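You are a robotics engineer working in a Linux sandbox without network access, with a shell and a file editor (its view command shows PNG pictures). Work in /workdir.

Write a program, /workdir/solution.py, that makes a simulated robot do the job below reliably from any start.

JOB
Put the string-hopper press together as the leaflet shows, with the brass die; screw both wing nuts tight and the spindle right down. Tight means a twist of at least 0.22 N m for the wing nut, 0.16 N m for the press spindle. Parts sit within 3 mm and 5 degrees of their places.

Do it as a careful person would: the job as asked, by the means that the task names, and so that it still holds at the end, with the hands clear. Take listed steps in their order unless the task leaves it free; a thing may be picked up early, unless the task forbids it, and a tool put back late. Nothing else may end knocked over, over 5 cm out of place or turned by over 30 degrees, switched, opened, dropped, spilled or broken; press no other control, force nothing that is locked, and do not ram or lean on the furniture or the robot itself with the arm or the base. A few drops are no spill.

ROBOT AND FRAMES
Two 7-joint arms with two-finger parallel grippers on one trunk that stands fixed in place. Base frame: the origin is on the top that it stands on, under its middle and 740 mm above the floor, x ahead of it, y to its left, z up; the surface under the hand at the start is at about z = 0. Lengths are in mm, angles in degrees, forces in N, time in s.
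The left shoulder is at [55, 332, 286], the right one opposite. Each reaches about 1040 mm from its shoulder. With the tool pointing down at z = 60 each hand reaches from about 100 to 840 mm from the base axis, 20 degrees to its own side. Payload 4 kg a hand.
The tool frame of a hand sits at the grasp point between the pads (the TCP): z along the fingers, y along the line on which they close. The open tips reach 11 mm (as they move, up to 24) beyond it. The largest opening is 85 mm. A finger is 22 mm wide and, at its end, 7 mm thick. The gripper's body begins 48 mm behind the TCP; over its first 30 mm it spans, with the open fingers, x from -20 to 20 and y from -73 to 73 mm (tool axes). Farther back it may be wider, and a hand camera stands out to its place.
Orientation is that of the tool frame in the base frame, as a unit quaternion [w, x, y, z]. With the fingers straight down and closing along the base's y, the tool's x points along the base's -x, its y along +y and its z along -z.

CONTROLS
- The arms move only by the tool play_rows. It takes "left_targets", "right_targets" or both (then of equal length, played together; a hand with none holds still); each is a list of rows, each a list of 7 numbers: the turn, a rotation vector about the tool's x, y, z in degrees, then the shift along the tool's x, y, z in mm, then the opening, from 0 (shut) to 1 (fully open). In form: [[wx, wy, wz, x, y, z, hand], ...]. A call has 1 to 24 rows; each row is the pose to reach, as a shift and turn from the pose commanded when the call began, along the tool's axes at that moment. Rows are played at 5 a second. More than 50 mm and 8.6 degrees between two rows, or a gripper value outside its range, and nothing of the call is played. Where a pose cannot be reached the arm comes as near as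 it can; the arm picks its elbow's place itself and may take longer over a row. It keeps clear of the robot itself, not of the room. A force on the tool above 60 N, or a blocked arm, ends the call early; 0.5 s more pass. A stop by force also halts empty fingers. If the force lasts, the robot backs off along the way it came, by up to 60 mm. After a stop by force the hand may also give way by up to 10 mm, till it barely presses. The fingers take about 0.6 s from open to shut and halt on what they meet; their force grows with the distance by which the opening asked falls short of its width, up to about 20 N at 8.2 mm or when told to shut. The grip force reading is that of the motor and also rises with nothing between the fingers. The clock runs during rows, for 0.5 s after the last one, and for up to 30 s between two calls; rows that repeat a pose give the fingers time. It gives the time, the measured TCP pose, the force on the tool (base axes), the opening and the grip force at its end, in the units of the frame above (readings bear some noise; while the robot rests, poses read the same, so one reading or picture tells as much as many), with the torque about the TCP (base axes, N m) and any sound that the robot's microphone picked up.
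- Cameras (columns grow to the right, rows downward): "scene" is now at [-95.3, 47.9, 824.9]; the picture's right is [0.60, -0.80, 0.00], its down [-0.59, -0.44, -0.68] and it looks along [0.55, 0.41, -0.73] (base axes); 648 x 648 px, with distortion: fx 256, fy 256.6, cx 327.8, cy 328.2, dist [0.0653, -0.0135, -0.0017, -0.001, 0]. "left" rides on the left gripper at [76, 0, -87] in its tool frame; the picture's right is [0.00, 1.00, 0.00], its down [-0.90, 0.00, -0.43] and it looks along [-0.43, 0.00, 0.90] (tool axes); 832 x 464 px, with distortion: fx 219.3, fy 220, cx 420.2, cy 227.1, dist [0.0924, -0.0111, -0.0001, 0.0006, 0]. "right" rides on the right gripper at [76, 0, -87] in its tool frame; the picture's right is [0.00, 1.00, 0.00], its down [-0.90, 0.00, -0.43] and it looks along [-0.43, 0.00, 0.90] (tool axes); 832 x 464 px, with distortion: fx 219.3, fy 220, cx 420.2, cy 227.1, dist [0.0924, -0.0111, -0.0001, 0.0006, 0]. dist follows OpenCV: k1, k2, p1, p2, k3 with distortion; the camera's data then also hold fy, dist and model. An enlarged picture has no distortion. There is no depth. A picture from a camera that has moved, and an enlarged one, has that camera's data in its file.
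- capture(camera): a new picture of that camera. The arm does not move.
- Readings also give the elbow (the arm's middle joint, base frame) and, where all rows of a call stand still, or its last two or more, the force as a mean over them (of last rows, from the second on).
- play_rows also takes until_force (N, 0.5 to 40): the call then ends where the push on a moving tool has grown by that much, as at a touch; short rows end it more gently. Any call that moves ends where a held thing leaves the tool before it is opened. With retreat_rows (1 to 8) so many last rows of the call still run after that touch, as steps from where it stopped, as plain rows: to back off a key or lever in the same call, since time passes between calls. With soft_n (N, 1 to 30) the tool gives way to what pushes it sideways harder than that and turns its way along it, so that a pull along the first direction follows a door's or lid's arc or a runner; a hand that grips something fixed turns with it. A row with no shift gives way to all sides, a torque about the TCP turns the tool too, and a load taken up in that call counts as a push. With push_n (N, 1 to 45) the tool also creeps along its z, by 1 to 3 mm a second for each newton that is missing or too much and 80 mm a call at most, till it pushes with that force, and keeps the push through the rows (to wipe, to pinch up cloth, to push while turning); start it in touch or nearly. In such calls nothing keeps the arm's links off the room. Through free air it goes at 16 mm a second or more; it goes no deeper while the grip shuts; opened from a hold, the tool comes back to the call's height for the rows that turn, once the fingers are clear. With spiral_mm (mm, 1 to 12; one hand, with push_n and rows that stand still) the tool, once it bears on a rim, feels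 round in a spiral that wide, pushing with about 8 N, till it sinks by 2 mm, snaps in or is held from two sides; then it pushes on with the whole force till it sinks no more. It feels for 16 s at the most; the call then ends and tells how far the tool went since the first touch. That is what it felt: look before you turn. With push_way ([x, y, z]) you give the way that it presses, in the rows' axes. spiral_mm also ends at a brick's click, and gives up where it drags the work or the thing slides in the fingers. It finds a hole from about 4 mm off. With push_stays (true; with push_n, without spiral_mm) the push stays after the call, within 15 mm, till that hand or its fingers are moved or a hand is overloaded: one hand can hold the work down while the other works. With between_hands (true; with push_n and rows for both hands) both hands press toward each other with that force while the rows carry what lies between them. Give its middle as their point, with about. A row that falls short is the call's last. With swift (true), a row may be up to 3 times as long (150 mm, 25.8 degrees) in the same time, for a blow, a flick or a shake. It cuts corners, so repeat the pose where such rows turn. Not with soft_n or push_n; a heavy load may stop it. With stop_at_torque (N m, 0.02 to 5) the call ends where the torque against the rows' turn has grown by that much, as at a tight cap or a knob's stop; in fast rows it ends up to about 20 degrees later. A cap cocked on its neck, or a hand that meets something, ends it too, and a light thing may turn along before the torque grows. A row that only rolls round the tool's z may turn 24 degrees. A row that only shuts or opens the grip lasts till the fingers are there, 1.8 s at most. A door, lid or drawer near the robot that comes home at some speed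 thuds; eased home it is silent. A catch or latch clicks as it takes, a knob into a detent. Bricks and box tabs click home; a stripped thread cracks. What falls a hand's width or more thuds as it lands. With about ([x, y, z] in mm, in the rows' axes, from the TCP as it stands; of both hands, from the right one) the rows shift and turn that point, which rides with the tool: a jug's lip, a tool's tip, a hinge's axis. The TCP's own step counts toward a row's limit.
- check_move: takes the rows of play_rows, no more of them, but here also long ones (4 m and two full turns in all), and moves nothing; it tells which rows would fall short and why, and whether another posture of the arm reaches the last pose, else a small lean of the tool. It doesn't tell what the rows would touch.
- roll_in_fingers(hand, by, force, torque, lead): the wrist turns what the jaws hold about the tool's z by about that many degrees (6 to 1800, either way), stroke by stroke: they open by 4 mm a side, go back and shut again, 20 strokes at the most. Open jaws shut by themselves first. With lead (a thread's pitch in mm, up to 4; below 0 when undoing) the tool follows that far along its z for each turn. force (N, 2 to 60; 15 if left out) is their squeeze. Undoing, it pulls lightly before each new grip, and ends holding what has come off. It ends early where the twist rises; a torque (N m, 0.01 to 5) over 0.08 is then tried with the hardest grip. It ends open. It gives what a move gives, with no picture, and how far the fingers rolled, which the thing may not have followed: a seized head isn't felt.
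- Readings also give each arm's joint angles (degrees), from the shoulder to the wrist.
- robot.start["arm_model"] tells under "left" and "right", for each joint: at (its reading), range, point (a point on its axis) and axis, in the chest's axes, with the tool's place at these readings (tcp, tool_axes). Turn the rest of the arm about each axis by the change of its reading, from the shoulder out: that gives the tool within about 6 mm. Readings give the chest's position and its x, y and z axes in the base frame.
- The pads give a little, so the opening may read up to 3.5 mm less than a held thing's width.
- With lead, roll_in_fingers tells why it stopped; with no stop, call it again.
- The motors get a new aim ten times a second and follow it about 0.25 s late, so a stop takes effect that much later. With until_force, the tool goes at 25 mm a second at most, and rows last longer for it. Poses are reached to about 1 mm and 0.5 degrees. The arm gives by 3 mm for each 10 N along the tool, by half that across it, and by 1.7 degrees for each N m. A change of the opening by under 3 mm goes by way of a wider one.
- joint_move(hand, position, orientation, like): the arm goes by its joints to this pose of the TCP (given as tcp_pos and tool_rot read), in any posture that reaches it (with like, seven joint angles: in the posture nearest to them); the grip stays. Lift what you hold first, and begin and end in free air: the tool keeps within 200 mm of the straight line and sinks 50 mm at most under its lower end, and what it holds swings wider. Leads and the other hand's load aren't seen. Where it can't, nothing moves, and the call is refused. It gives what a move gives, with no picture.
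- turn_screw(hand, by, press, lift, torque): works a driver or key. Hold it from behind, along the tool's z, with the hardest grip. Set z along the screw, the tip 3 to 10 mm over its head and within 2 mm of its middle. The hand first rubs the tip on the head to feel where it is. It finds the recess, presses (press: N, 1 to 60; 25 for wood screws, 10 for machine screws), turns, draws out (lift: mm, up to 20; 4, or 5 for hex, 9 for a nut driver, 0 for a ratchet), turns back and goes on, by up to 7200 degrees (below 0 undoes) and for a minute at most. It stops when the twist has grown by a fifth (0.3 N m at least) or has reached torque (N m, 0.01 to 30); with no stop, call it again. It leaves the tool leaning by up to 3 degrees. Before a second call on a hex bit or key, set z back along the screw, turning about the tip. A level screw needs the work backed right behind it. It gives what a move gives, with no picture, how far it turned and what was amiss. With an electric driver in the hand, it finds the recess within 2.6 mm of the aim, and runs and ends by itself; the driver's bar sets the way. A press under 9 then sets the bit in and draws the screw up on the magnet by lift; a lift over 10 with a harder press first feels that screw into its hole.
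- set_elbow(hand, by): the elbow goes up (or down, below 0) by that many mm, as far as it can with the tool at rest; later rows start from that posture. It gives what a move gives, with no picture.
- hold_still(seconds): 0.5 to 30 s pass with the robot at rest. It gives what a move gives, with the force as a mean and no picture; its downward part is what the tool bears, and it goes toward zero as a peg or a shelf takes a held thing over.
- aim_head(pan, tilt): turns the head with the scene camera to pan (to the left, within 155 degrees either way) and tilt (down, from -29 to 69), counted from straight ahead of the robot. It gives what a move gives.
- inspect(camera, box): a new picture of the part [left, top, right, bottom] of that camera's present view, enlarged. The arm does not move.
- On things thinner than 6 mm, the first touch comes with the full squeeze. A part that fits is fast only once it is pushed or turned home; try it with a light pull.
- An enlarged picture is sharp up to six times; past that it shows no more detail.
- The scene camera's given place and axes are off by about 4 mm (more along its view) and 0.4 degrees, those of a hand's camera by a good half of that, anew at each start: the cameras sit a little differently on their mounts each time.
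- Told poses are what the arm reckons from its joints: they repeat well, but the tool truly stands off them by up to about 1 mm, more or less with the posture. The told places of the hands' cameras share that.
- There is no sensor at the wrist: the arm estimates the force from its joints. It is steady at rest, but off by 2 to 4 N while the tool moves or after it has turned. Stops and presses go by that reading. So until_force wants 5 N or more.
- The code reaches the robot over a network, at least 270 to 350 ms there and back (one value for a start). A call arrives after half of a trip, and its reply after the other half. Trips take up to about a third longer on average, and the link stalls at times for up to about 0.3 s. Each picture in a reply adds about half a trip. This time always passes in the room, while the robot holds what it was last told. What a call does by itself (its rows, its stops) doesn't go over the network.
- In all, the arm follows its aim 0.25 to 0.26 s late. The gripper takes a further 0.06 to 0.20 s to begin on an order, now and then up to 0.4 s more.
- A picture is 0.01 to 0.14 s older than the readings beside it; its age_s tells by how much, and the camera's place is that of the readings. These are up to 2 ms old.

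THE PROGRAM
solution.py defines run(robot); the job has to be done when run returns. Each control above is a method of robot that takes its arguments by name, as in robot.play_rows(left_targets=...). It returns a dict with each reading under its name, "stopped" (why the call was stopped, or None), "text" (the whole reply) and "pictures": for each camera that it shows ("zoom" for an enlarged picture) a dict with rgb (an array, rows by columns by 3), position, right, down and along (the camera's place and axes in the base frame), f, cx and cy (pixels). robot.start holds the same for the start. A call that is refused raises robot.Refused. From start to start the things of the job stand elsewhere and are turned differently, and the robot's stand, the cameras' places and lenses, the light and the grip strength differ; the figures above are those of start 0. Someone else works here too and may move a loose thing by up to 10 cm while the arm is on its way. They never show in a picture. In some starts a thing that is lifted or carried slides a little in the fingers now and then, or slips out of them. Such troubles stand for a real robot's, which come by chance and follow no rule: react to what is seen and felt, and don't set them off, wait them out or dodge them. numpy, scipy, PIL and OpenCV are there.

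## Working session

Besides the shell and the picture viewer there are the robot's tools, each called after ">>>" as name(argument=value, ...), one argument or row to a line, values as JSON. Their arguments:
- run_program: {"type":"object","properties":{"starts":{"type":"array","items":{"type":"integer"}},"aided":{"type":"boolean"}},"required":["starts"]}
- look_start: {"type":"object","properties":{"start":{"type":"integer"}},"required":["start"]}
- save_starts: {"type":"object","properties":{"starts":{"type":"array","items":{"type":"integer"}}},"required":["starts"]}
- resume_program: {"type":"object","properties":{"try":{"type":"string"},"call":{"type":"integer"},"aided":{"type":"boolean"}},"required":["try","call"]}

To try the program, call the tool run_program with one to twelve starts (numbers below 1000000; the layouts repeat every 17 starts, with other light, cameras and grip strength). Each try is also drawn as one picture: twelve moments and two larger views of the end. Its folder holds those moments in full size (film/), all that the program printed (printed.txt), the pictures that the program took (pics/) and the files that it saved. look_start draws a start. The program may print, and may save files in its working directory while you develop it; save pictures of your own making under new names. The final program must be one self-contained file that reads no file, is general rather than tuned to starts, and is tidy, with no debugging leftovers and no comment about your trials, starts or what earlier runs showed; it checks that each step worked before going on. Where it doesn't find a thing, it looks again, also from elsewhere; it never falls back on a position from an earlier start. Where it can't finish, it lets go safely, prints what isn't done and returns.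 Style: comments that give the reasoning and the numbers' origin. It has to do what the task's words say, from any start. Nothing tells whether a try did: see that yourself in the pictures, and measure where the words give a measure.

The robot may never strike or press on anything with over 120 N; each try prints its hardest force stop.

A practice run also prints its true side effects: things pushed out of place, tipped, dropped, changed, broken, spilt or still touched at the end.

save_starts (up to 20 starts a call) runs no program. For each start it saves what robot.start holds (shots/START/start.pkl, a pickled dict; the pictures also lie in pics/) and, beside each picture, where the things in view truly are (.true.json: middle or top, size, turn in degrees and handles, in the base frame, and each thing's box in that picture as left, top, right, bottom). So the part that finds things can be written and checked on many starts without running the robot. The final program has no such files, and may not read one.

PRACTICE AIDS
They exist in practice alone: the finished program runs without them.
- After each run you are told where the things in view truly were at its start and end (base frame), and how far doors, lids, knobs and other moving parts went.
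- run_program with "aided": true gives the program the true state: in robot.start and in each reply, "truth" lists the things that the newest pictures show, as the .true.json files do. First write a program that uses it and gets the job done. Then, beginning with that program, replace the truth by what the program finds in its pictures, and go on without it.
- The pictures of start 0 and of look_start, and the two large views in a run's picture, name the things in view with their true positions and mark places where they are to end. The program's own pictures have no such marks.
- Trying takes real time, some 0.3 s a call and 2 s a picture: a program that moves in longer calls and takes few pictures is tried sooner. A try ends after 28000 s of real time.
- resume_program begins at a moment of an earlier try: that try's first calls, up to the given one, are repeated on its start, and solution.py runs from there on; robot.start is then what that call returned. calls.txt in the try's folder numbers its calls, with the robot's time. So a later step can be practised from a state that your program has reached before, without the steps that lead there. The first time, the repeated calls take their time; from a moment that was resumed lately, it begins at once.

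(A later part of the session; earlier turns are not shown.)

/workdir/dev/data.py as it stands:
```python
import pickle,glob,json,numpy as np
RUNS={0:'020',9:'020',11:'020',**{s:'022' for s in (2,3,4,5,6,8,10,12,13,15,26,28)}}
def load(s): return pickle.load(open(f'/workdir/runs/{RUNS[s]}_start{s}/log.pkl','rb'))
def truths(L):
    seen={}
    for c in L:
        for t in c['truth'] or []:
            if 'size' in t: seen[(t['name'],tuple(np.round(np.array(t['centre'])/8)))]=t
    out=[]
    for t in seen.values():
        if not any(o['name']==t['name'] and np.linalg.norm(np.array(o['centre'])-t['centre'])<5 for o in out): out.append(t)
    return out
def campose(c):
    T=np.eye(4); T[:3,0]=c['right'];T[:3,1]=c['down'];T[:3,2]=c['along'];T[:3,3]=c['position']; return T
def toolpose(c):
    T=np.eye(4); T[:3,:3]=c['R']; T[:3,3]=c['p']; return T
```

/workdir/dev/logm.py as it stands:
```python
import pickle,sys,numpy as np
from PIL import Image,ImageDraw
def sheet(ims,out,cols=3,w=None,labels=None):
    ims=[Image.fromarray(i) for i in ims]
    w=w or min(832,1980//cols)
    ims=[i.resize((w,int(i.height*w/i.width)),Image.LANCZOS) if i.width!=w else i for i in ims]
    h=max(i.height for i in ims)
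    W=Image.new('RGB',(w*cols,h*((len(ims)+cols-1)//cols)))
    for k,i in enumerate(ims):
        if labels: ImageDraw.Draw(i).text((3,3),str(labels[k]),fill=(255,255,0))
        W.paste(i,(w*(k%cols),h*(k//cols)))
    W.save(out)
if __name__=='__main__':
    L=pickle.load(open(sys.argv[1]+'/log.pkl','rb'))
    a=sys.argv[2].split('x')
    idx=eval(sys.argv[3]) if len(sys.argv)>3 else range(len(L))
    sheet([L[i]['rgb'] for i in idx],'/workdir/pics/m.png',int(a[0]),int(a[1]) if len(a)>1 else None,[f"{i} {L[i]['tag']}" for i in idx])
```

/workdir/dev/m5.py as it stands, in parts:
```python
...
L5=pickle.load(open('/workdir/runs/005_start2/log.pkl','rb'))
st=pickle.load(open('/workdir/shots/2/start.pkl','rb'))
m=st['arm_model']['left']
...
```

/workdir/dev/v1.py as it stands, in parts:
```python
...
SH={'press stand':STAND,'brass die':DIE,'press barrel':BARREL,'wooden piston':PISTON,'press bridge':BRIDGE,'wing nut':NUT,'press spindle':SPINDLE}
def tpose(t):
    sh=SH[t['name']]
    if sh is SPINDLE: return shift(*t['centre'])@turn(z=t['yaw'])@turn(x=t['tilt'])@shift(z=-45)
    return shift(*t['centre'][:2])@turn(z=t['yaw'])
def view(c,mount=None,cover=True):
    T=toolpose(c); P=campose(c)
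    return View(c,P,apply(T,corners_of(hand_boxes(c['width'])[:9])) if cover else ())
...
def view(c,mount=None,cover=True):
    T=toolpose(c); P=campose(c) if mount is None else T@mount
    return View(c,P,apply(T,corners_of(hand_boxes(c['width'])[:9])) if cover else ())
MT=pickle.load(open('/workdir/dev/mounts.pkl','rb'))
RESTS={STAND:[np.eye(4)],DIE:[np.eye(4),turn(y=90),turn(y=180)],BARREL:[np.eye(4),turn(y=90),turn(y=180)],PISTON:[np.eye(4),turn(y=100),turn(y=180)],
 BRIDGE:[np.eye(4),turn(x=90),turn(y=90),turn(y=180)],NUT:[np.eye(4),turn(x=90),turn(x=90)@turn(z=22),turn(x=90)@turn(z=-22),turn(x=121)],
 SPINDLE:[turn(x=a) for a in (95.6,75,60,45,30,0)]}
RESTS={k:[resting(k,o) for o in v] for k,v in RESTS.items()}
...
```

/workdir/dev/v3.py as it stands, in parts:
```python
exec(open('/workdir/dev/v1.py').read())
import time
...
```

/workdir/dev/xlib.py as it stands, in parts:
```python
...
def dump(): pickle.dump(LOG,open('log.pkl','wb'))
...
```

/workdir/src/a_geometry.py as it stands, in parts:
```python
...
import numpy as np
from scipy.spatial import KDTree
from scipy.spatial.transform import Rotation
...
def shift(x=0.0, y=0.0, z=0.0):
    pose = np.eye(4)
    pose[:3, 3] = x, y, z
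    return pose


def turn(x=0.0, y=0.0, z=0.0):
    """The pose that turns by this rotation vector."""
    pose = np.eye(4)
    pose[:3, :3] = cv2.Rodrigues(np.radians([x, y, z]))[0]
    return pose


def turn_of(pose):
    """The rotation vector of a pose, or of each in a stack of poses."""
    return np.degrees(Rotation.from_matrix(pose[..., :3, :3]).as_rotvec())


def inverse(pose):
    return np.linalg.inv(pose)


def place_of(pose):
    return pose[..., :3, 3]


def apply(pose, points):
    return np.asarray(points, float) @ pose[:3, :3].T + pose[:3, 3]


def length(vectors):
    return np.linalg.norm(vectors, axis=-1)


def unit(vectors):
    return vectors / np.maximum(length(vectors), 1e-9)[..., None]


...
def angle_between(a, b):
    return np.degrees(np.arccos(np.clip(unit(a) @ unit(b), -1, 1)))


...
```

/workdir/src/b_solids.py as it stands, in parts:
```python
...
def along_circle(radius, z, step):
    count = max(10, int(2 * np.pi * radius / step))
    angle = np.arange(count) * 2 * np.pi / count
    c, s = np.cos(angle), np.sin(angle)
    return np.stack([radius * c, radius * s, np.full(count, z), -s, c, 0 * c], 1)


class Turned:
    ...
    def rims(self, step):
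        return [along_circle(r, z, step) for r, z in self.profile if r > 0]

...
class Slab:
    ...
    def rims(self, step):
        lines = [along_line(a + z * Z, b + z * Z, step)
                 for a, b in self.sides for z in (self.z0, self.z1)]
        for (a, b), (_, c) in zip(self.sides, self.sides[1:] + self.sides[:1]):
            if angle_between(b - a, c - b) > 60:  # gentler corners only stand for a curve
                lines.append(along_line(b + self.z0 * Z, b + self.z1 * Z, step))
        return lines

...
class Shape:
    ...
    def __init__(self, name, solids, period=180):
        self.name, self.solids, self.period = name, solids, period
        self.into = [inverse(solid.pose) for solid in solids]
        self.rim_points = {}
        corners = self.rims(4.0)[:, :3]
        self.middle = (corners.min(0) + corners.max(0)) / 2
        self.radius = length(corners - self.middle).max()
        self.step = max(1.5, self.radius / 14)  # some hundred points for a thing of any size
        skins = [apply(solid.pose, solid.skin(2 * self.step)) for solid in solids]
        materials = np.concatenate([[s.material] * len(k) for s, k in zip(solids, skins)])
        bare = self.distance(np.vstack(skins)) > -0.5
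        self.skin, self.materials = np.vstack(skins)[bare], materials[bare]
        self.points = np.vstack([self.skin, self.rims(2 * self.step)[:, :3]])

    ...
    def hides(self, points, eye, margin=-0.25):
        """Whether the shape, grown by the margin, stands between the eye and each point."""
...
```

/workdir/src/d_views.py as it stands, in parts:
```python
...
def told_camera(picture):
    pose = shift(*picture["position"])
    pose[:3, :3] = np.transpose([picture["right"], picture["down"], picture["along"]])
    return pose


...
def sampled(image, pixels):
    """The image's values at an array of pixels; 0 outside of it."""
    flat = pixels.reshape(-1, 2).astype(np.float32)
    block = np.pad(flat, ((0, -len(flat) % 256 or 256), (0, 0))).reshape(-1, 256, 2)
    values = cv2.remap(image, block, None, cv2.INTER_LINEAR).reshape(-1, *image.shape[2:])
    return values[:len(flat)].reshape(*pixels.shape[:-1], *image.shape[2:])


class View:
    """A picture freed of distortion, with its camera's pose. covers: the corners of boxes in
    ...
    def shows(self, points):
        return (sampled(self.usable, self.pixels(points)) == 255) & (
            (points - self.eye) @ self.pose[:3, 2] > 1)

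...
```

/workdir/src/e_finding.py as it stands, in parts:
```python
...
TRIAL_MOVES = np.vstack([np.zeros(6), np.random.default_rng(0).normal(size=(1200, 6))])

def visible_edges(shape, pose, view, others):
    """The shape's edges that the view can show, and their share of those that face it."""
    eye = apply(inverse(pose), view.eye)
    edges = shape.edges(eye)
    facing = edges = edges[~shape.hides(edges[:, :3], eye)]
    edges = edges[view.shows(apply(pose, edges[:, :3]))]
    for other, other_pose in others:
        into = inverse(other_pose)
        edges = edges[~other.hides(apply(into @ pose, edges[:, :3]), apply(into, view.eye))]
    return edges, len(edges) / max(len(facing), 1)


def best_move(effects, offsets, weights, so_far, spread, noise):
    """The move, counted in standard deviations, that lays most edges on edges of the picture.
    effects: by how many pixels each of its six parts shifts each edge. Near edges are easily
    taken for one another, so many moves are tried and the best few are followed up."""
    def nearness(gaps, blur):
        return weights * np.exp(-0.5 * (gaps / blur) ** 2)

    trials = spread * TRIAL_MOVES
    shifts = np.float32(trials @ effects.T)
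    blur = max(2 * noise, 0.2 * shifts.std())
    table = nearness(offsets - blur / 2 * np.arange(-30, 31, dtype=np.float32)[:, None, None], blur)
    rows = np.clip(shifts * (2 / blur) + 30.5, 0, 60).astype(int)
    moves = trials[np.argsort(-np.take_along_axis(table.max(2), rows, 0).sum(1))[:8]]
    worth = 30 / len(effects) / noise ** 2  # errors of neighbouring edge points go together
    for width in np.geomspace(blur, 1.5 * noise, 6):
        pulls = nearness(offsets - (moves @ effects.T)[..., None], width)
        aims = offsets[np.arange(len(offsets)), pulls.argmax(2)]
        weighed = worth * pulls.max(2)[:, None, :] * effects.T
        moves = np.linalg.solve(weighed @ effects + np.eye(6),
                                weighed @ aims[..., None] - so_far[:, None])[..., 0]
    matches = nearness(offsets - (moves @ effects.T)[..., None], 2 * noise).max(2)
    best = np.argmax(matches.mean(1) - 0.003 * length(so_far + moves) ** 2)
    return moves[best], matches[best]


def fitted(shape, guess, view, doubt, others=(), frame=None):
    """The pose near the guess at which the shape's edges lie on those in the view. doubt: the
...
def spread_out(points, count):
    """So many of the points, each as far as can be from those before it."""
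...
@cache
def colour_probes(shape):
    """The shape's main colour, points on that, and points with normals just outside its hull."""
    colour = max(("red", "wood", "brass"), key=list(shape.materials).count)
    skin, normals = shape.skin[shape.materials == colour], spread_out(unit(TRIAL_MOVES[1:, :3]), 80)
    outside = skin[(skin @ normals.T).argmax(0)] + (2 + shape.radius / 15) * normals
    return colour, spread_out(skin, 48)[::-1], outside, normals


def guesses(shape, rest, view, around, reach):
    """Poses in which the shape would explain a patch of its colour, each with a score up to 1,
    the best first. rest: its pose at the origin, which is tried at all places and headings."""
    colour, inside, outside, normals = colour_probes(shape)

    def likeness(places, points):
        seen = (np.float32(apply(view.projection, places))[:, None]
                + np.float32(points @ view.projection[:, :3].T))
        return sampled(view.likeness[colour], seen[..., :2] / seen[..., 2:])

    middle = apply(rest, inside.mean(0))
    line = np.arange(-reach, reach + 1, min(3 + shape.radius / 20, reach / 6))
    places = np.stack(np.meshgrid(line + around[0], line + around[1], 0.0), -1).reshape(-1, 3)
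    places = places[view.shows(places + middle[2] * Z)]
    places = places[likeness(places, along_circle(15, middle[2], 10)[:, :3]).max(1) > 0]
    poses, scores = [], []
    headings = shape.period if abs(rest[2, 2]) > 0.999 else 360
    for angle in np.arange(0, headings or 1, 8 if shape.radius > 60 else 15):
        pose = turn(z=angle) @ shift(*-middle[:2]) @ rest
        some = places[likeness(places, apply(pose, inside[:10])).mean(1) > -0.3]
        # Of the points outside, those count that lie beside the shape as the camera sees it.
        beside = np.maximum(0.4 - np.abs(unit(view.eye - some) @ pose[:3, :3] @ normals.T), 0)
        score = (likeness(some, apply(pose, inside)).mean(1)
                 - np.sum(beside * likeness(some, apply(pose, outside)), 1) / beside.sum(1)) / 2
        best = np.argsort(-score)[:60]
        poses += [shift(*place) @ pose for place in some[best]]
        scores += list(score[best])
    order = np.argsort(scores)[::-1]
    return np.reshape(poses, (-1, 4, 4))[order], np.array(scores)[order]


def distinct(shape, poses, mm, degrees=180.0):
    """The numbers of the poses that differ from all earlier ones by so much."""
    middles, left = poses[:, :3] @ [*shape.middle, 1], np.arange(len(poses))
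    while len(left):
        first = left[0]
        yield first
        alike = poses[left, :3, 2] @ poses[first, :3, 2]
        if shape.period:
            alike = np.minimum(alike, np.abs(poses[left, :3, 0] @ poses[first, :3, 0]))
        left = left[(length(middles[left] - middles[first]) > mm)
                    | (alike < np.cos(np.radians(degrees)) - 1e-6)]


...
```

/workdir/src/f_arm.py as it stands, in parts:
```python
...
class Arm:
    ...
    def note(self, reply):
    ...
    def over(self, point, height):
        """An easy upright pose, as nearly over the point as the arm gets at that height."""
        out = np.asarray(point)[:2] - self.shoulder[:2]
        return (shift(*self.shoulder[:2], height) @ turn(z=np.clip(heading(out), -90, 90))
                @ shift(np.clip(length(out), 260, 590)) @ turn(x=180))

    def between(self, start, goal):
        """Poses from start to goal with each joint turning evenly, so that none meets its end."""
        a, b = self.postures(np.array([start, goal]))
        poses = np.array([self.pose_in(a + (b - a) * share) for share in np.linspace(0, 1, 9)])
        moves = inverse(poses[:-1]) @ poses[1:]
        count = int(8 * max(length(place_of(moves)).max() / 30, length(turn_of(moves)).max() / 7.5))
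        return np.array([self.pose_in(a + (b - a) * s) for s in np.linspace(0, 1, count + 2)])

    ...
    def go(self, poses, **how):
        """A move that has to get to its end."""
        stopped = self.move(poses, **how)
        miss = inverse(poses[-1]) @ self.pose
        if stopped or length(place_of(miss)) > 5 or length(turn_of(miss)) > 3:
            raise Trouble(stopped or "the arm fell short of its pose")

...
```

>>> run_program(
  starts=[0],
  aided=true,
)

```text
start 0: the program ran to its end; ended at 52 s after 45 calls; force stops 0; side effects: none; picture: runs/023_start0/film.png
truly, at the start (base frame, mm): press stand middle [366.0, 555.0, 97.0], turned 59.0 degrees; brass die middle [234.0, 669.0, 8.0], turned -90.0 degrees; press barrel middle [324.0, 732.0, 28.0], turned -16.0 degrees; wooden piston middle [420.0, 772.0, 36.0], turned -31.0 degrees; press bridge middle [458.0, 406.0, 11.0], turned -146.0 degrees; wing nut middle [105.0, 493.0, 12.0], turned 120.0 degrees; wing nut middle [197.0, 391.0, 12.0], turned 101.0 degrees; press spindle middle [293.0, 274.0, 13.0], turned 10.0 degrees; leaflet middle [218.0, -91.0, 133.0], turned -135.0 degrees; leaflet middle [557.0, 259.0, 133.0], turned -132.0 degrees; spindle holder middle [347.0, 303.0, 26.0], turned -120.0 degrees; brown mailer tuck flap middle [130.0, 39.0, 2.0], turned to -0.0 degrees (shut 90.0, open 0.0); brown mailer left lid wing middle [149.0, 172.0, 2.0], turned to 0.0 degrees (shut 90.0, open 0.0)
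truly, at the end (base frame, mm): press stand middle [366.0, 555.0, 97.0], turned 59.0 degrees; brass die middle [234.0, 669.0, 8.0], turned -90.0 degrees; press barrel middle [324.0, 732.0, 28.0], turned -16.0 degrees; wooden piston middle [420.0, 772.0, 36.0], turned -31.0 degrees; press bridge middle [458.0, 406.0, 11.0], turned -146.0 degrees; wing nut middle [105.0, 493.0, 12.0], turned 120.0 degrees; wing nut middle [197.0, 391.0, 12.0], turned 101.0 degrees; press spindle middle [293.0, 274.0, 13.0], turned 10.0 degrees; leaflet middle [218.0, -91.0, 133.0], turned -135.0 degrees; leaflet middle [557.0, 259.0, 133.0], turned -132.0 degrees; spindle holder middle [347.0, 303.0, 26.0], turned -120.0 degrees; brown mailer tuck flap middle [130.0, 39.0, 2.0], turned to -0.0 degrees (shut 90.0, open 0.0); brown mailer left lid wing middle [149.0, 172.0, 2.0], turned to 0.0 degrees (shut 90.0, open 0.0)
truly, parts that move: brown mailer tuck flap turns from 90 (shut) to 0 (open) degrees: -0 at the start, -0 to -0 on the way, -0 at the end; brown mailer left lid wing turns from 90 (shut) to 0 (open) degrees: 0 at the start, 0 to 0 on the way, 0 at the end
 0, 0] 0 cmd>reply [ 0.8   0.5  -0.7  -0.11 -0.   -0.  ] reply>pic [-0.31 -0.08 -0.01  0.11 -0.01 -0.01] pic>still [ 0.21  0.08  0.11 -0.11  0.01  0.01]
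['stopped', 'text', 'taken', 'truth', 'pictures']
[0, 0, 0, 0, 40, 0] 0 cmd>reply [-0.48 -0.5   0.02 -0.11 -0.   -0.  ] reply>pic [ 0.03  0.13 -0.27  0.1   0.02 -0.01] pic>still [-0.03 -0.03  0.37  0.02 -0.02  0.01]
[0, 0, 0, 0, -40, 0] 0 cmd>reply [-0.2  -0.9  -0.2  -0.23 -0.   -0.  ] reply>pic [ 0.21  0.25 -0.09  0.19  0.01  0.01] pic>still [-0.21  0.05 -0.11  0.04 -0.01 -0.01]
[0, 0, 0, 0, 0, 80] 0 cmd>reply [ 0.   -0.44 -0.3  -0.   -0.   -0.  ] reply>pic [-0.08  0.09 -0.08 -0.    0.01  0.  ] pic>still [-0.12 -0.09  0.38 -0.11 -0.01 -0.  ]
[0, 0, 0, 0, 0, -80] 0 cmd>reply [ 0.4  -0.4  -0.8  -0.23 -0.   -0.  ] reply>pic [ 0.01 -0.36 -0.1   0.2   0.01 -0.01] pic>still [-0.21  0.26  0.3  -0.09 -0.01  0.01]
[0, 0, 0, 0, 40, 0] 3 cmd>reply [-0.18 -0.8  -0.28 -0.   -0.   -0.  ] reply>pic [ 0.33 -0.13 -0.37  0.01  0.02  0.01] pic>still [-0.43  0.13  0.37 -0.01 -0.02 -0.01]
[0, 0, 0, 0, -40, 0] 3 cmd>reply [ 0.   -0.5  -0.3  -0.11 -0.   -0.  ] reply>pic [ 0.25  0.22  0.15  0.11  0.03 -0.01] pic>still [-0.25 -0.22 -0.05 -0.11 -0.03  0.01]
[0, 0, 0, 0, 0, 80] 3 cmd>reply [-0.3  -0.54 -0.7  -0.11 -0.   -0.  ] reply>pic [-0.02  0.04  0.08  0.09 -0.01 -0.01] pic>still [ 0.02  0.06 -0.08  0.02  0.01  0.01]
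[0, 0, 0, 0, 0, -80] 3 cmd>reply [ 0.2  -0.5  -0.7  -0.11 -0.   -0.  ] reply>pic [0.01 0.07 0.21 0.12 0.01 0.01] pic>still [-0.01 -0.07 -0.01 -0.   -0.01 -0.01]
[0, 0, 0, 1, 0, 0] 0 cmd>reply [-0.8 -0.5 -0.5 -0.  -0.  -0. ] reply>pic [0.01 0.07 0.11 0.   0.01 0.01] pic>still [-0.01 -0.07 -0.11 -0.   -0.01 -0.01]
[0, 0, 0, 0, 1, 0] 0 cmd>reply [-0.2 -0.8 -0.3 -0.  -0.  -0. ] reply>pic [ 0.11  0.1   0.1  -0.02  0.01  0.02] pic>still [-0.11 -0.2  -0.2   0.02 -0.01 -0.02]
[0, 0, 0, -1, 0, 0] 0 cmd>reply [-0.2 -0.2 -0.2 -0.  -0.  -0. ] reply>pic [ 0.4   0.02 -0.   -0.   -0.   -0.01] pic>still [-0.3  -0.01  0.    0.    0.    0.01]
[0, 0, 0, 0, -1, 0] 0 cmd>reply [ 0.2  -0.4  -0.2  -0.11 -0.   -0.  ] reply>pic [-0.09 -0.09  0.01  0.09  0.01  0.02] pic>still [ 0.09  0.09  0.09  0.02 -0.01 -0.02]
[0, 0, 0, 0, 0, 20] 0 cmd>reply [ 0.   -0.36 -0.4  -0.   -0.   -0.  ] reply>pic [ 0.24 -0.4   0.14 -0.    0.03 -0.  ] pic>still [-0.14  0.3  -0.14  0.   -0.03  0.  ]
[0, 0, 0, 0, 0, -20] 0 cmd>reply [-0.2  -0.1  -0.6  -0.11 -0.   -0.  ] reply>pic [-0.08  0.03  0.33  0.11  0.02 -0.02] pic>still [ 0.08 -0.03 -0.03 -0.11 -0.02  0.02]
```

```bash
cd /workdir && cat > dev/z1.py <<'E'
np.set_printoptions(precision=2,suppress=True,linewidth=200)
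def run(robot):
    arm=Arm(robot,'left')
    M=inverse(arm.pose)@told_camera(robot.start['pictures']['left'])
    def d(a,b): D=inverse(a)@b; return np.r_[place_of(D),turn_of(D)]
    def step(way):
        arm.go(way); a=arm.pose; q=arm.joints
        c=robot.capture(camera='left'); b=told_camera(c['pictures']['left'])@inverse(M)
        arm.note(robot.hold_still(seconds=.5)); e=arm.pose
        arm.note(robot.hold_still(seconds=2))
        print('c>r',d(way[-1],a),'r>p',d(a,b),'p>s',d(b,e),'s>s',d(e,arm.pose)[:3],arm.joints-q)
    for p in ([440,730],[200,620]):
        s=arm.over(p,360); step(arm.between(arm.pose,s))
        step([s@shift(y=40)]); step([s@shift(x=-40)])
E
cat src/a_geometry.py src/d_views.py src/f_arm.py dev/z1.py > solution.py
```

```text
(no output)
```

>>> run_program(
  starts=[0],
  aided=true,
)

```text
start 0: the program ran to its end; ended at 41 s after 24 calls; force stops 0; side effects: none; picture: runs/024_start0/film.png
truly, at the start (base frame, mm): press stand middle [366.0, 555.0, 97.0], turned 59.0 degrees; brass die middle [234.0, 669.0, 8.0], turned -90.0 degrees; press barrel middle [324.0, 732.0, 28.0], turned -16.0 degrees; wooden piston middle [420.0, 772.0, 36.0], turned -31.0 degrees; press bridge middle [458.0, 406.0, 11.0], turned -146.0 degrees; wing nut middle [105.0, 493.0, 12.0], turned 120.0 degrees; wing nut middle [197.0, 391.0, 12.0], turned 101.0 degrees; press spindle middle [293.0, 274.0, 13.0], turned 10.0 degrees; leaflet middle [218.0, -91.0, 133.0], turned -135.0 degrees; leaflet middle [557.0, 259.0, 133.0], turned -132.0 degrees; spindle holder middle [347.0, 303.0, 26.0], turned -120.0 degrees; brown mailer tuck flap middle [130.0, 39.0, 2.0], turned to -0.0 degrees (shut 90.0, open 0.0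); brown mailer left lid wing middle [149.0, 172.0, 2.0], turned to 0.0 degrees (shut 90.0, open 0.0)
truly, at the end (base frame, mm): press stand middle [366.0, 555.0, 97.0], turned 59.0 degrees; brass die middle [234.0, 669.0, 8.0], turned -90.0 degrees; press barrel middle [324.0, 732.0, 28.0], turned -16.0 degrees; wooden piston middle [420.0, 772.0, 36.0], turned -31.0 degrees; press bridge middle [458.0, 406.0, 11.0], turned -146.0 degrees; wing nut middle [105.0, 493.0, 12.0], turned 120.0 degrees; wing nut middle [197.0, 391.0, 12.0], turned 101.0 degrees; press spindle middle [293.0, 274.0, 13.0], turned 10.0 degrees; leaflet middle [218.0, -91.0, 133.0], turned -135.0 degrees; leaflet middle [557.0, 259.0, 133.0], turned -132.0 degrees; spindle holder middle [347.0, 303.0, 26.0], turned -120.0 degrees; brown mailer tuck flap middle [130.0, 39.0, 2.0], turned to -0.0 degrees (shut 90.0, open 0.0); brown mailer left lid wing middle [149.0, 172.0, 2.0], turned to 0.0 degrees (shut 90.0, open 0.0); brown mailer left inner wall middle [88.0, 356.0, 2.0], turned to 0.0 degrees (shut 90.0, open 0.0)
truly, parts that move: brown mailer tuck flap turns from 90 (shut) to 0 (open) degrees: -0 at the start, -0 to -0 on the way, -0 at the end; brown mailer left lid wing turns from 90 (shut) to 0 (open) degrees: 0 at the start, 0 to 0 on the way, 0 at the end; brown mailer left inner wall turns from 90 (shut) to 0 (open) degrees: 0 at the start, 0 to 0 on the way, 0 at the end
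c>r [-0.22  0.21 -0.7   0.11  0.05  0.17] r>p [-0.7   0.62  0.31  0.04 -0.12 -0.15] p>s [ 0.77 -0.83 -0.01 -0.04  0.12 -0.06] s>s [ 0.07 -0.07  0.  ] [ 0.   0.   0.   0.1 -0.1  0.  -0.1]
c>r [-0.54  0.23  0.6   0.26 -0.01 -0.19] r>p [-0.94  0.64 -0.12 -0.09 -0.08  0.12] p>s [ 0.87 -0.71  0.01 -0.06  0.14  0.03] s>s [0. 0. 0.] [-0.1  0.  -0.1  0.1  0.  -0.1  0.1]
c>r [-0.02 -0.47 -0.6  -0.05  0.11 -0.04] r>p [-0.41  1.   -0.19  0.19 -0.18 -0.01] p>s [ 1.04 -0.49  0.09 -0.04  0.12  0.01] s>s [-0. -0.  0.] [ 0.1  0.1  0.1 -0.2  0.   0.1  0. ]
c>r [-0.08 -0.63  0.2  -0.25 -0.02  0.13] r>p [-0.63  0.2   0.67  0.13 -0.15  0.06] p>s [ 1.03 -0.06 -0.17 -0.07  0.06  0.03] s>s [-0.09  0.04  0.  ] [ 0.1  0.2 -0.1 -0.1  0.1  0.  -0.1]
c>r [ 0.2  -0.01 -0.   -0.04 -0.16  0.23] r>p [-1.07  0.21  0.17  0.09 -0.02 -0.58] p>s [ 1.08 -0.2  -0.07 -0.15  0.12  0.07] s>s [-0. -0.  0.] [ 0.   0.   0.   0.1  0.   0.  -0.5]
c>r [-0.07 -0.65 -0.1   0.06 -0.1   0.23] r>p [-0.43  0.67  0.25  0.06 -0.09  0.  ] p>s [ 0.69 -0.36 -0.26 -0.06  0.09 -0.  ] s>s [0.  0.  0.1] [ 0.1  0.1  0.  -0.1  0.   0.  -0.1]
```

```bash
cd /workdir && python3 - <<'E'
s=open('src/b_solids.py').read()
s=s.replace("self.step = max(1.5, self.radius / 14)  # some hundred points for a thing of any size","self.step = np.clip(self.radius / 14, 1.5, 5.0)  # some hundred points on any thing's edges")
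s=s.replace("self.rims(2 * self.step)[:, :3]])","corners])").replace("corners = self.rims(4.0)","corners = self.rims(3.0)")
open('src/b_solids.py','w').write(s)
E
cat > dev/v8.py <<'E'
exec(open('/workdir/dev/v1.py').read())
import glob
if 'scene' in sys.argv:
  for f in sorted(glob.glob('/workdir/shots/*/start.pkl')):
    st=pickle.load(open(f,'rb')); c=st['pictures']['scene']; v=View(c,told_camera(c)); t0=time.time()
    T=[e for k in ('scene','left','right') for e in json.load(open(f.replace('start.pkl',f'pics/000_{k}.true.json')))['things'] if e['name']=='press stand']
    p,sc=guesses(STAND,np.eye(4),v,[0,0],900)
    ii=list(itertools.islice(distinct(STAND,p,130),2))
    print(f.split('/')[3],(p[0][:2,3]-T[0]['centre'][:2]) if T else p[0][:2,3],sc[ii],round(time.time()-t0,2))
  sys.exit()
R={}
for s in RUNS:
    L=load(s); TT=truths(L); st=[tpose(t) for t in TT if t['name']=='press stand'][0]
    for c in L:
        if c['tag']!='wide': continue
        v=view(c,MT[s])
        for name,sh in SH.items():
            t0=time.time(); oth=[] if sh is STAND else [(STAND,st)]
            mid=colour_probes(sh)[1].mean(0)
            Ts=[apply(tpose(t),mid) for t in TT if t['name']==name]
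            p,sc=guesses(sh,RESTS[sh][0],v,st[:2,3],450)
            cand=[]; d=2+sh.radius/30
            for i in itertools.islice(distinct(sh,p,30),8):
                if sc[i]<.3: break
                f=fitted(sh,p[i],v,np.array([d,d,.7,.3,.3,5]),oth)
                ok=min(angle_between(apply(p[i],mid)-v.eye,T-v.eye) for T in Ts)<2.5
                cand.append((ok,sc[i],f.match,f.seen))
            R.setdefault(name,[]).append((s,c['stop'],cand,time.time()-t0))
pickle.dump(R,open('/tmp/R.pkl','wb'))
E
python3 dev/v8.py scene; time python3 dev/v8.py; cat > dev/v9.py <<'E'
import pickle,numpy as np
np.set_printoptions(precision=2,suppress=True,linewidth=200)
R=pickle.load(open('/tmp/R.pkl','rb'))
for n,rs in R.items():
    print(n,np.mean([r[3] for r in rs]).round(2))
    for lab,key in (('col',lambda c:c[1]),('sum',lambda c:c[2]+c[1]/2)):
        print('  ',lab,''.join((' ' if k==0 else '')+str(next((i for i,c in enumerate(sorted([c for c in cand if c[3]>.5],key=key,reverse=True)) if c[0]),'-')) for s,k,cand,t in rs))
    a=np.array([c for r in rs for c in r[2] if c[3]>.5]); print('   true col',np.percentile(a[a[:,0]==1,1],[0,10,50]),'match',np.percentile(a[a[:,0]==1,2],[0,10,50]),'false match',np.percentile(a[a[:,0]==0,2],[50,90,100]))
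E
python3 dev/v9.py
```

```text
0 [5.14 2.32] [0.82] 0.17
10 [  8.49 -21.87] [0.77] 0.16
11 [-6.48 -2.19] [0.85] 0.15
12 [ 1.02 15.49] [0.95] 0.14
13 [8.68 1.07] [0.64] 0.08
15 [12.68  7.15] [0.87] 0.11
17 [-5.73 12.73] [0.87] 0.09
19 [ 5.95 -4.55] [0.83] 0.08
2 [-4.46  5.87] [0.93] 0.1
21 [-9.55 11.92] [0.81] 0.08
26 [ 7.61 -1.  ] [0.58 0.25] 0.07
28 [ -6.48 -12.61] [0.88 0.39] 0.08
3 [ 7.68 20.49] [0.87] 0.08
38 [0.72 1.46] [0.9] 0.08
4 [ 0.86 -8.91] [0.84] 0.08
45 [-6.48 -2.19] [0.85] 0.09
5 [  3.29 -75.3 ] [0.54 0.48] 0.08
6 [ 3.23 16.83] [0.88] 0.07
8 [13.81  4.08] [0.85 0.48] 0.1
9 [ 7.75 19.9 ] [0.61] 0.06
press stand 0.88
   col  0000 0000 0000 0000 0000 0000 0001 0000 0000 0000 0000 0000 0000 0000 0000
   sum  0000 0000 0000 0000 0000 0010 0000 0000 0000 0000 0000 0000 0000 0000 0000
   true col [0.47 0.65 0.82] match [0.06 0.14 0.42] false match [0.09 0.14 0.25]
brass die 0.22
   col  000- -000 0000 0-00 000- --00 0-00 0-00 0000 0100 0000 0002 0-00 -000 0000
   sum  000- -000 0000 0-00 000- --00 0-00 0-00 0000 0000 0000 0000 0-00 -000 0000
   true col [0.53 0.67 0.84] match [0.43 0.48 0.55] false match [0.16 0.33 0.46]
press barrel 0.11
   col  0100 0-01 0-00 1-00 1-00 0001 0000 100- 0-10 0000 0000 0-00 000- 0-00 1-00
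   sum  1000 0-00 0-00 0-00 0-00 0001 0000 100- 0-00 0000 0000 0-00 000- 0-00 1-00
   true col [0.36 0.45 0.77] match [0.09 0.37 0.53] false match [0.16 0.45 0.55]
wooden piston 0.19
   col  1-00 --00 000- 0300 0-00 -00- 0-00 0--0 00-0 00-1 0-00 0--0 1-00 --00 120-
   sum  0-00 --00 000- 0400 0-00 -00- 0-00 0--0 00-0 00-0 0-00 0--0 0-00 --00 100-
   true col [0.37 0.45 0.62] match [0.06 0.25 0.5 ] false match [0.13 0.18 0.26]
press bridge 0.51
   col  -56- 6--5 -523 ---4 -5-7 -37- -145 -063 -466 --5- -454 -3-4 -564 5--- -632
   sum  -00- 0--0 -000 ---0 -0-0 -00- -000 -000 -000 --0- -000 -0-0 -000 0--- -000
   true col [0.57 0.68 0.77] match [0.38 0.47 0.59] false match [0.09 0.18 0.28]
wing nut 0.37
   col  3302 0022 000- 0001 1000 0000 001- 000- 502- -302 0000 0004 0000 00-5 4007
   sum  1303 0000 000- 0001 0000 0000 000- 000- 102- -400 0000 0014 0000 00-1 1007
   true col [0.61 0.7  0.84] match [0.06 0.1  0.21] false match [0.14 0.21 0.47]
press spindle 0.48
   col  ---- -0-- 66-0 --1- --0- 00-1 -57- 0102 --7- --02 -4-- --47 --5- -7-- 2200
   sum  ---- -0-- 35-0 --0- --0- 00-0 -20- 0000 --2- --00 -0-- --04 --0- -0-- 0200
   true col [0.59 0.65 0.79] match [0.04 0.13 0.24] false match [0.13 0.22 0.41]
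real	2m46.556s
user	2m44.942s
sys	0m1.375s
```

```bash
cd /workdir && python3 - <<'E'
s=open('src/a_geometry.py').read()
s=s.replace("from scipy.spatial import KDTree","from scipy.spatial import ConvexHull, KDTree")
open('src/a_geometry.py','w').write(s)
s=open('src/e_finding.py').read()
old=s[s.index("@cache\ndef colour_probes"):s.index("def distinct")]
new='''@cache
def colour_probes(shape):
    """The shape's main colour, points on that, and the facets of a hull a little outside it."""
    colour = max(("red", "wood", "brass"), key=list(shape.materials).count)
    skin, ways = shape.skin[shape.materials == colour], spread_out(unit(TRIAL_MOVES[1:, :3]), 50)
    hull = ConvexHull(skin[(skin @ ways.T).argmax(0)] + (2 + shape.radius / 15) * ways)
    return colour, spread_out(skin, 48)[::-1], hull.points[hull.simplices], hull.equations[:, :3]


def guesses(shape, rest, view, around, reach, others=()):
    """Poses in which the shape would explain a patch of its colour, each with a score up to 1,
    the best first. rest: its pose at the origin, which is tried at all places and headings."""
    colour, inside, facets, normals = colour_probes(shape)
    outside, sizes = facets.mean(1), length(np.ptp(facets, axis=1))

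    def likeness(places, points):
        seen = (np.float32(apply(view.projection, places))[:, None]
                + np.float32(points @ view.projection[:, :3].T))
        return sampled(view.likeness[colour], seen[..., :2] / seen[..., 2:])

    middle = apply(rest, inside.mean(0))
    line = np.arange(-reach, reach + 1, min(3 + shape.radius / 20, reach / 6))
    places = np.stack(np.meshgrid(line + around[0], line + around[1], 0.0), -1).reshape(-1, 3)
    places = places[view.shows(places + middle[2] * Z)]
    places = places[likeness(places, along_circle(15, middle[2], 10)[:, :3]).max(1) > 0]
    places = places[~covered(places + middle[2] * Z, view.eye, others)]
    poses, scores = [], []
    headings = shape.period if abs(rest[2, 2]) > 0.999 else 360
    for angle in np.arange(0, headings or 1, 8 if shape.radius > 60 else 15):
        pose = turn(z=angle) @ shift(*-middle[:2]) @ rest
        some = places[likeness(places, apply(pose, inside[:10])).mean(1) > -0.3]
        # Of the points outside, those count that lie beside the shape as the camera sees it.
        beside = sizes * np.maximum(0.4 - abs(unit(view.eye - some) @ pose[:3, :3] @ normals.T), 0)
        score = (likeness(some, apply(pose, inside)).mean(1)
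                 - np.sum(beside * likeness(some, apply(pose, outside)), 1) / beside.sum(1)) / 2
        best = np.argsort(-score)[:60 if headings else 600]
        poses += [shift(*place) @ pose for place in some[best]]
        scores += list(score[best])
    order = np.argsort(scores)[::-1]
    return np.reshape(poses, (-1, 4, 4))[order], np.array(scores)[order]


'''
s=s.replace(old,new)
old=s[s.index("def visible_edges"):s.index("def best_move")]
new='''def covered(points, eye, others):
    """Whether any of the others, shapes with their poses, hides each point from the eye."""
    hidden = np.zeros(len(points), bool)
    for shape, pose in others:
        hidden |= shape.hides(apply(inverse(pose), points), apply(inverse(pose), eye))
    return hidden


def visible_edges(shape, pose, view, others):
    """The shape's edges that the view can show, and their share of those that face it."""
    eye = apply(inverse(pose), view.eye)
    edges = shape.edges(eye)
    facing = edges[~shape.hides(edges[:, :3], eye)]
    edges = facing[view.shows(apply(pose, facing[:, :3]))]
    edges = edges[~covered(apply(pose, edges[:, :3]), view.eye, others)]
    return edges, len(edges) / max(len(facing), 1)


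'''
s=s.replace(old,new)
open('src/e_finding.py','w').write(s)
s=open('dev/v8.py').read()
s=s.replace("oth=[] if sh is STAND else [(STAND,st)]","oth=[(SH[t['name']],tpose(t)) for t in TT if t['name'] in list(SH)[:list(SH).index(name)]]").replace("st[:2,3],450)","st[:2,3],450,oth)").replace("for name,sh in SH.items():","for name,sh in list(SH.items())[1:]:")
open('dev/v8.py','w').write(s)
E
python3 dev/v8.py scene > /tmp/a.txt & time python3 dev/v8.py; python3 dev/v9.py; cat /tmp/a.txt | paste - - 
```

```text
brass die 0.25
   col  000- -020 0000 0-00 000- --00 0-00 1-00 0000 0200 0000 0012 0-00 -000 0000
   sum  000- -000 0000 0-00 000- --00 0-00 0-00 0000 0000 0000 0000 0-00 -000 0000
   true col [0.31 0.34 0.67] match [0.03 0.17 0.54] false match [0.15 0.33 0.46]
press barrel 0.13
   col  0100 0-01 1-00 0-00 1-00 0001 0000 000- 1-00 0000 0000 0-00 000- 0-01 1-00
   sum  1000 0-00 0-00 1-00 0-00 0000 0000 000- 0-00 0000 1000 0-00 000- 0-00 1-00
   true col [0.31 0.36 0.53] match [0.07 0.12 0.49] false match [0.17 0.49 0.61]
wooden piston 0.19
   col  --10 --10 1-0- 0-00 0-00 -00- 1-00 0--0 00-0 00-- 0-00 0--0 --00 ---0 0-0-
   sum  --00 --00 0-0- 0-00 0-00 -00- 0-00 0--0 00-0 00-- 0-00 0--0 --00 ---0 0-0-
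   true col [0.3  0.34 0.59] match [0.1  0.14 0.49] false match [0.12 0.17 0.25]
press bridge 0.33
   col  -000 00-0 -000 1000 2000 0000 -000 -000 -000 -001 -000 0000 -000 00-0 -000
   sum  -000 00-0 -000 0000 0000 0000 -000 -000 -000 -000 -000 0000 -000 00-0 -000
   true col [0.43 0.53 0.69] match [0.3  0.4  0.55] false match [0.22 0.35 0.49]
wing nut 0.32
   col  0000 0000 000- 0000 0000 0000 0001 000- 0022 2000 0000 0000 0000 00-0 0001
   sum  0000 0000 000- 0001 0000 0000 0020 010- 0012 0100 0010 0013 0000 00-0 0015
   true col [0.51 0.63 0.77] match [0.06 0.11 0.19] false match [0.15 0.22 0.57]
press spindle 0.44
   col  --2- -0-0 1323 --0- --07 05-- -001 0000 --1- 0200 -00- -022 -021 -0-1 0422
   sum  --0- -0-0 2601 --0- --06 00-- -000 0000 --0- 0000 -00- -002 -000 -0-4 1601
   true col [0.39 0.49 0.66] match [0.05 0.14 0.24] false match [0.18 0.26 0.44]
0 [ 4.54 -8.07] [0.75] 0.16	10 [8.64 9.41] [0.76 0.25] 0.1
11 [-6.48 -2.19] [0.77 0.34] 0.1	12 [ 1.1  15.62] [0.82] 0.12
13 [8.68 1.07] [0.65 0.23] 0.09	15 [ 2.26 -3.26] [0.78 0.23] 0.13
17 [-5.88  2.35] [0.8  0.28] 0.13	19 [  5.81 -15.01] [0.8 0.3] 0.11
2 [-4.61  5.82] [0.83] 0.13	21 [ 0.86 11.92] [0.8] 0.1
26 [ 7.61 -1.  ] [0.58 0.31] 0.08	28 [ -6.48 -12.61] [0.78 0.39] 0.11
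3 [ 7.68 20.49] [0.85] 0.1	38 [0.72 1.46] [0.88] 0.1
4 [ 0.72 -8.96] [0.81] 0.11	45 [-6.48 -2.19] [0.78 0.39] 0.11
5 [  3.37 -75.43] [0.54 0.36] 0.11	6 [3.23 6.41] [0.83 0.36] 0.11
8 [13.81  4.08] [0.82 0.39] 0.14	9 [ 7.75 19.9 ] [0.57 0.27] 0.09
real	1m41.637s
user	1m45.090s
sys	0m1.479s
```

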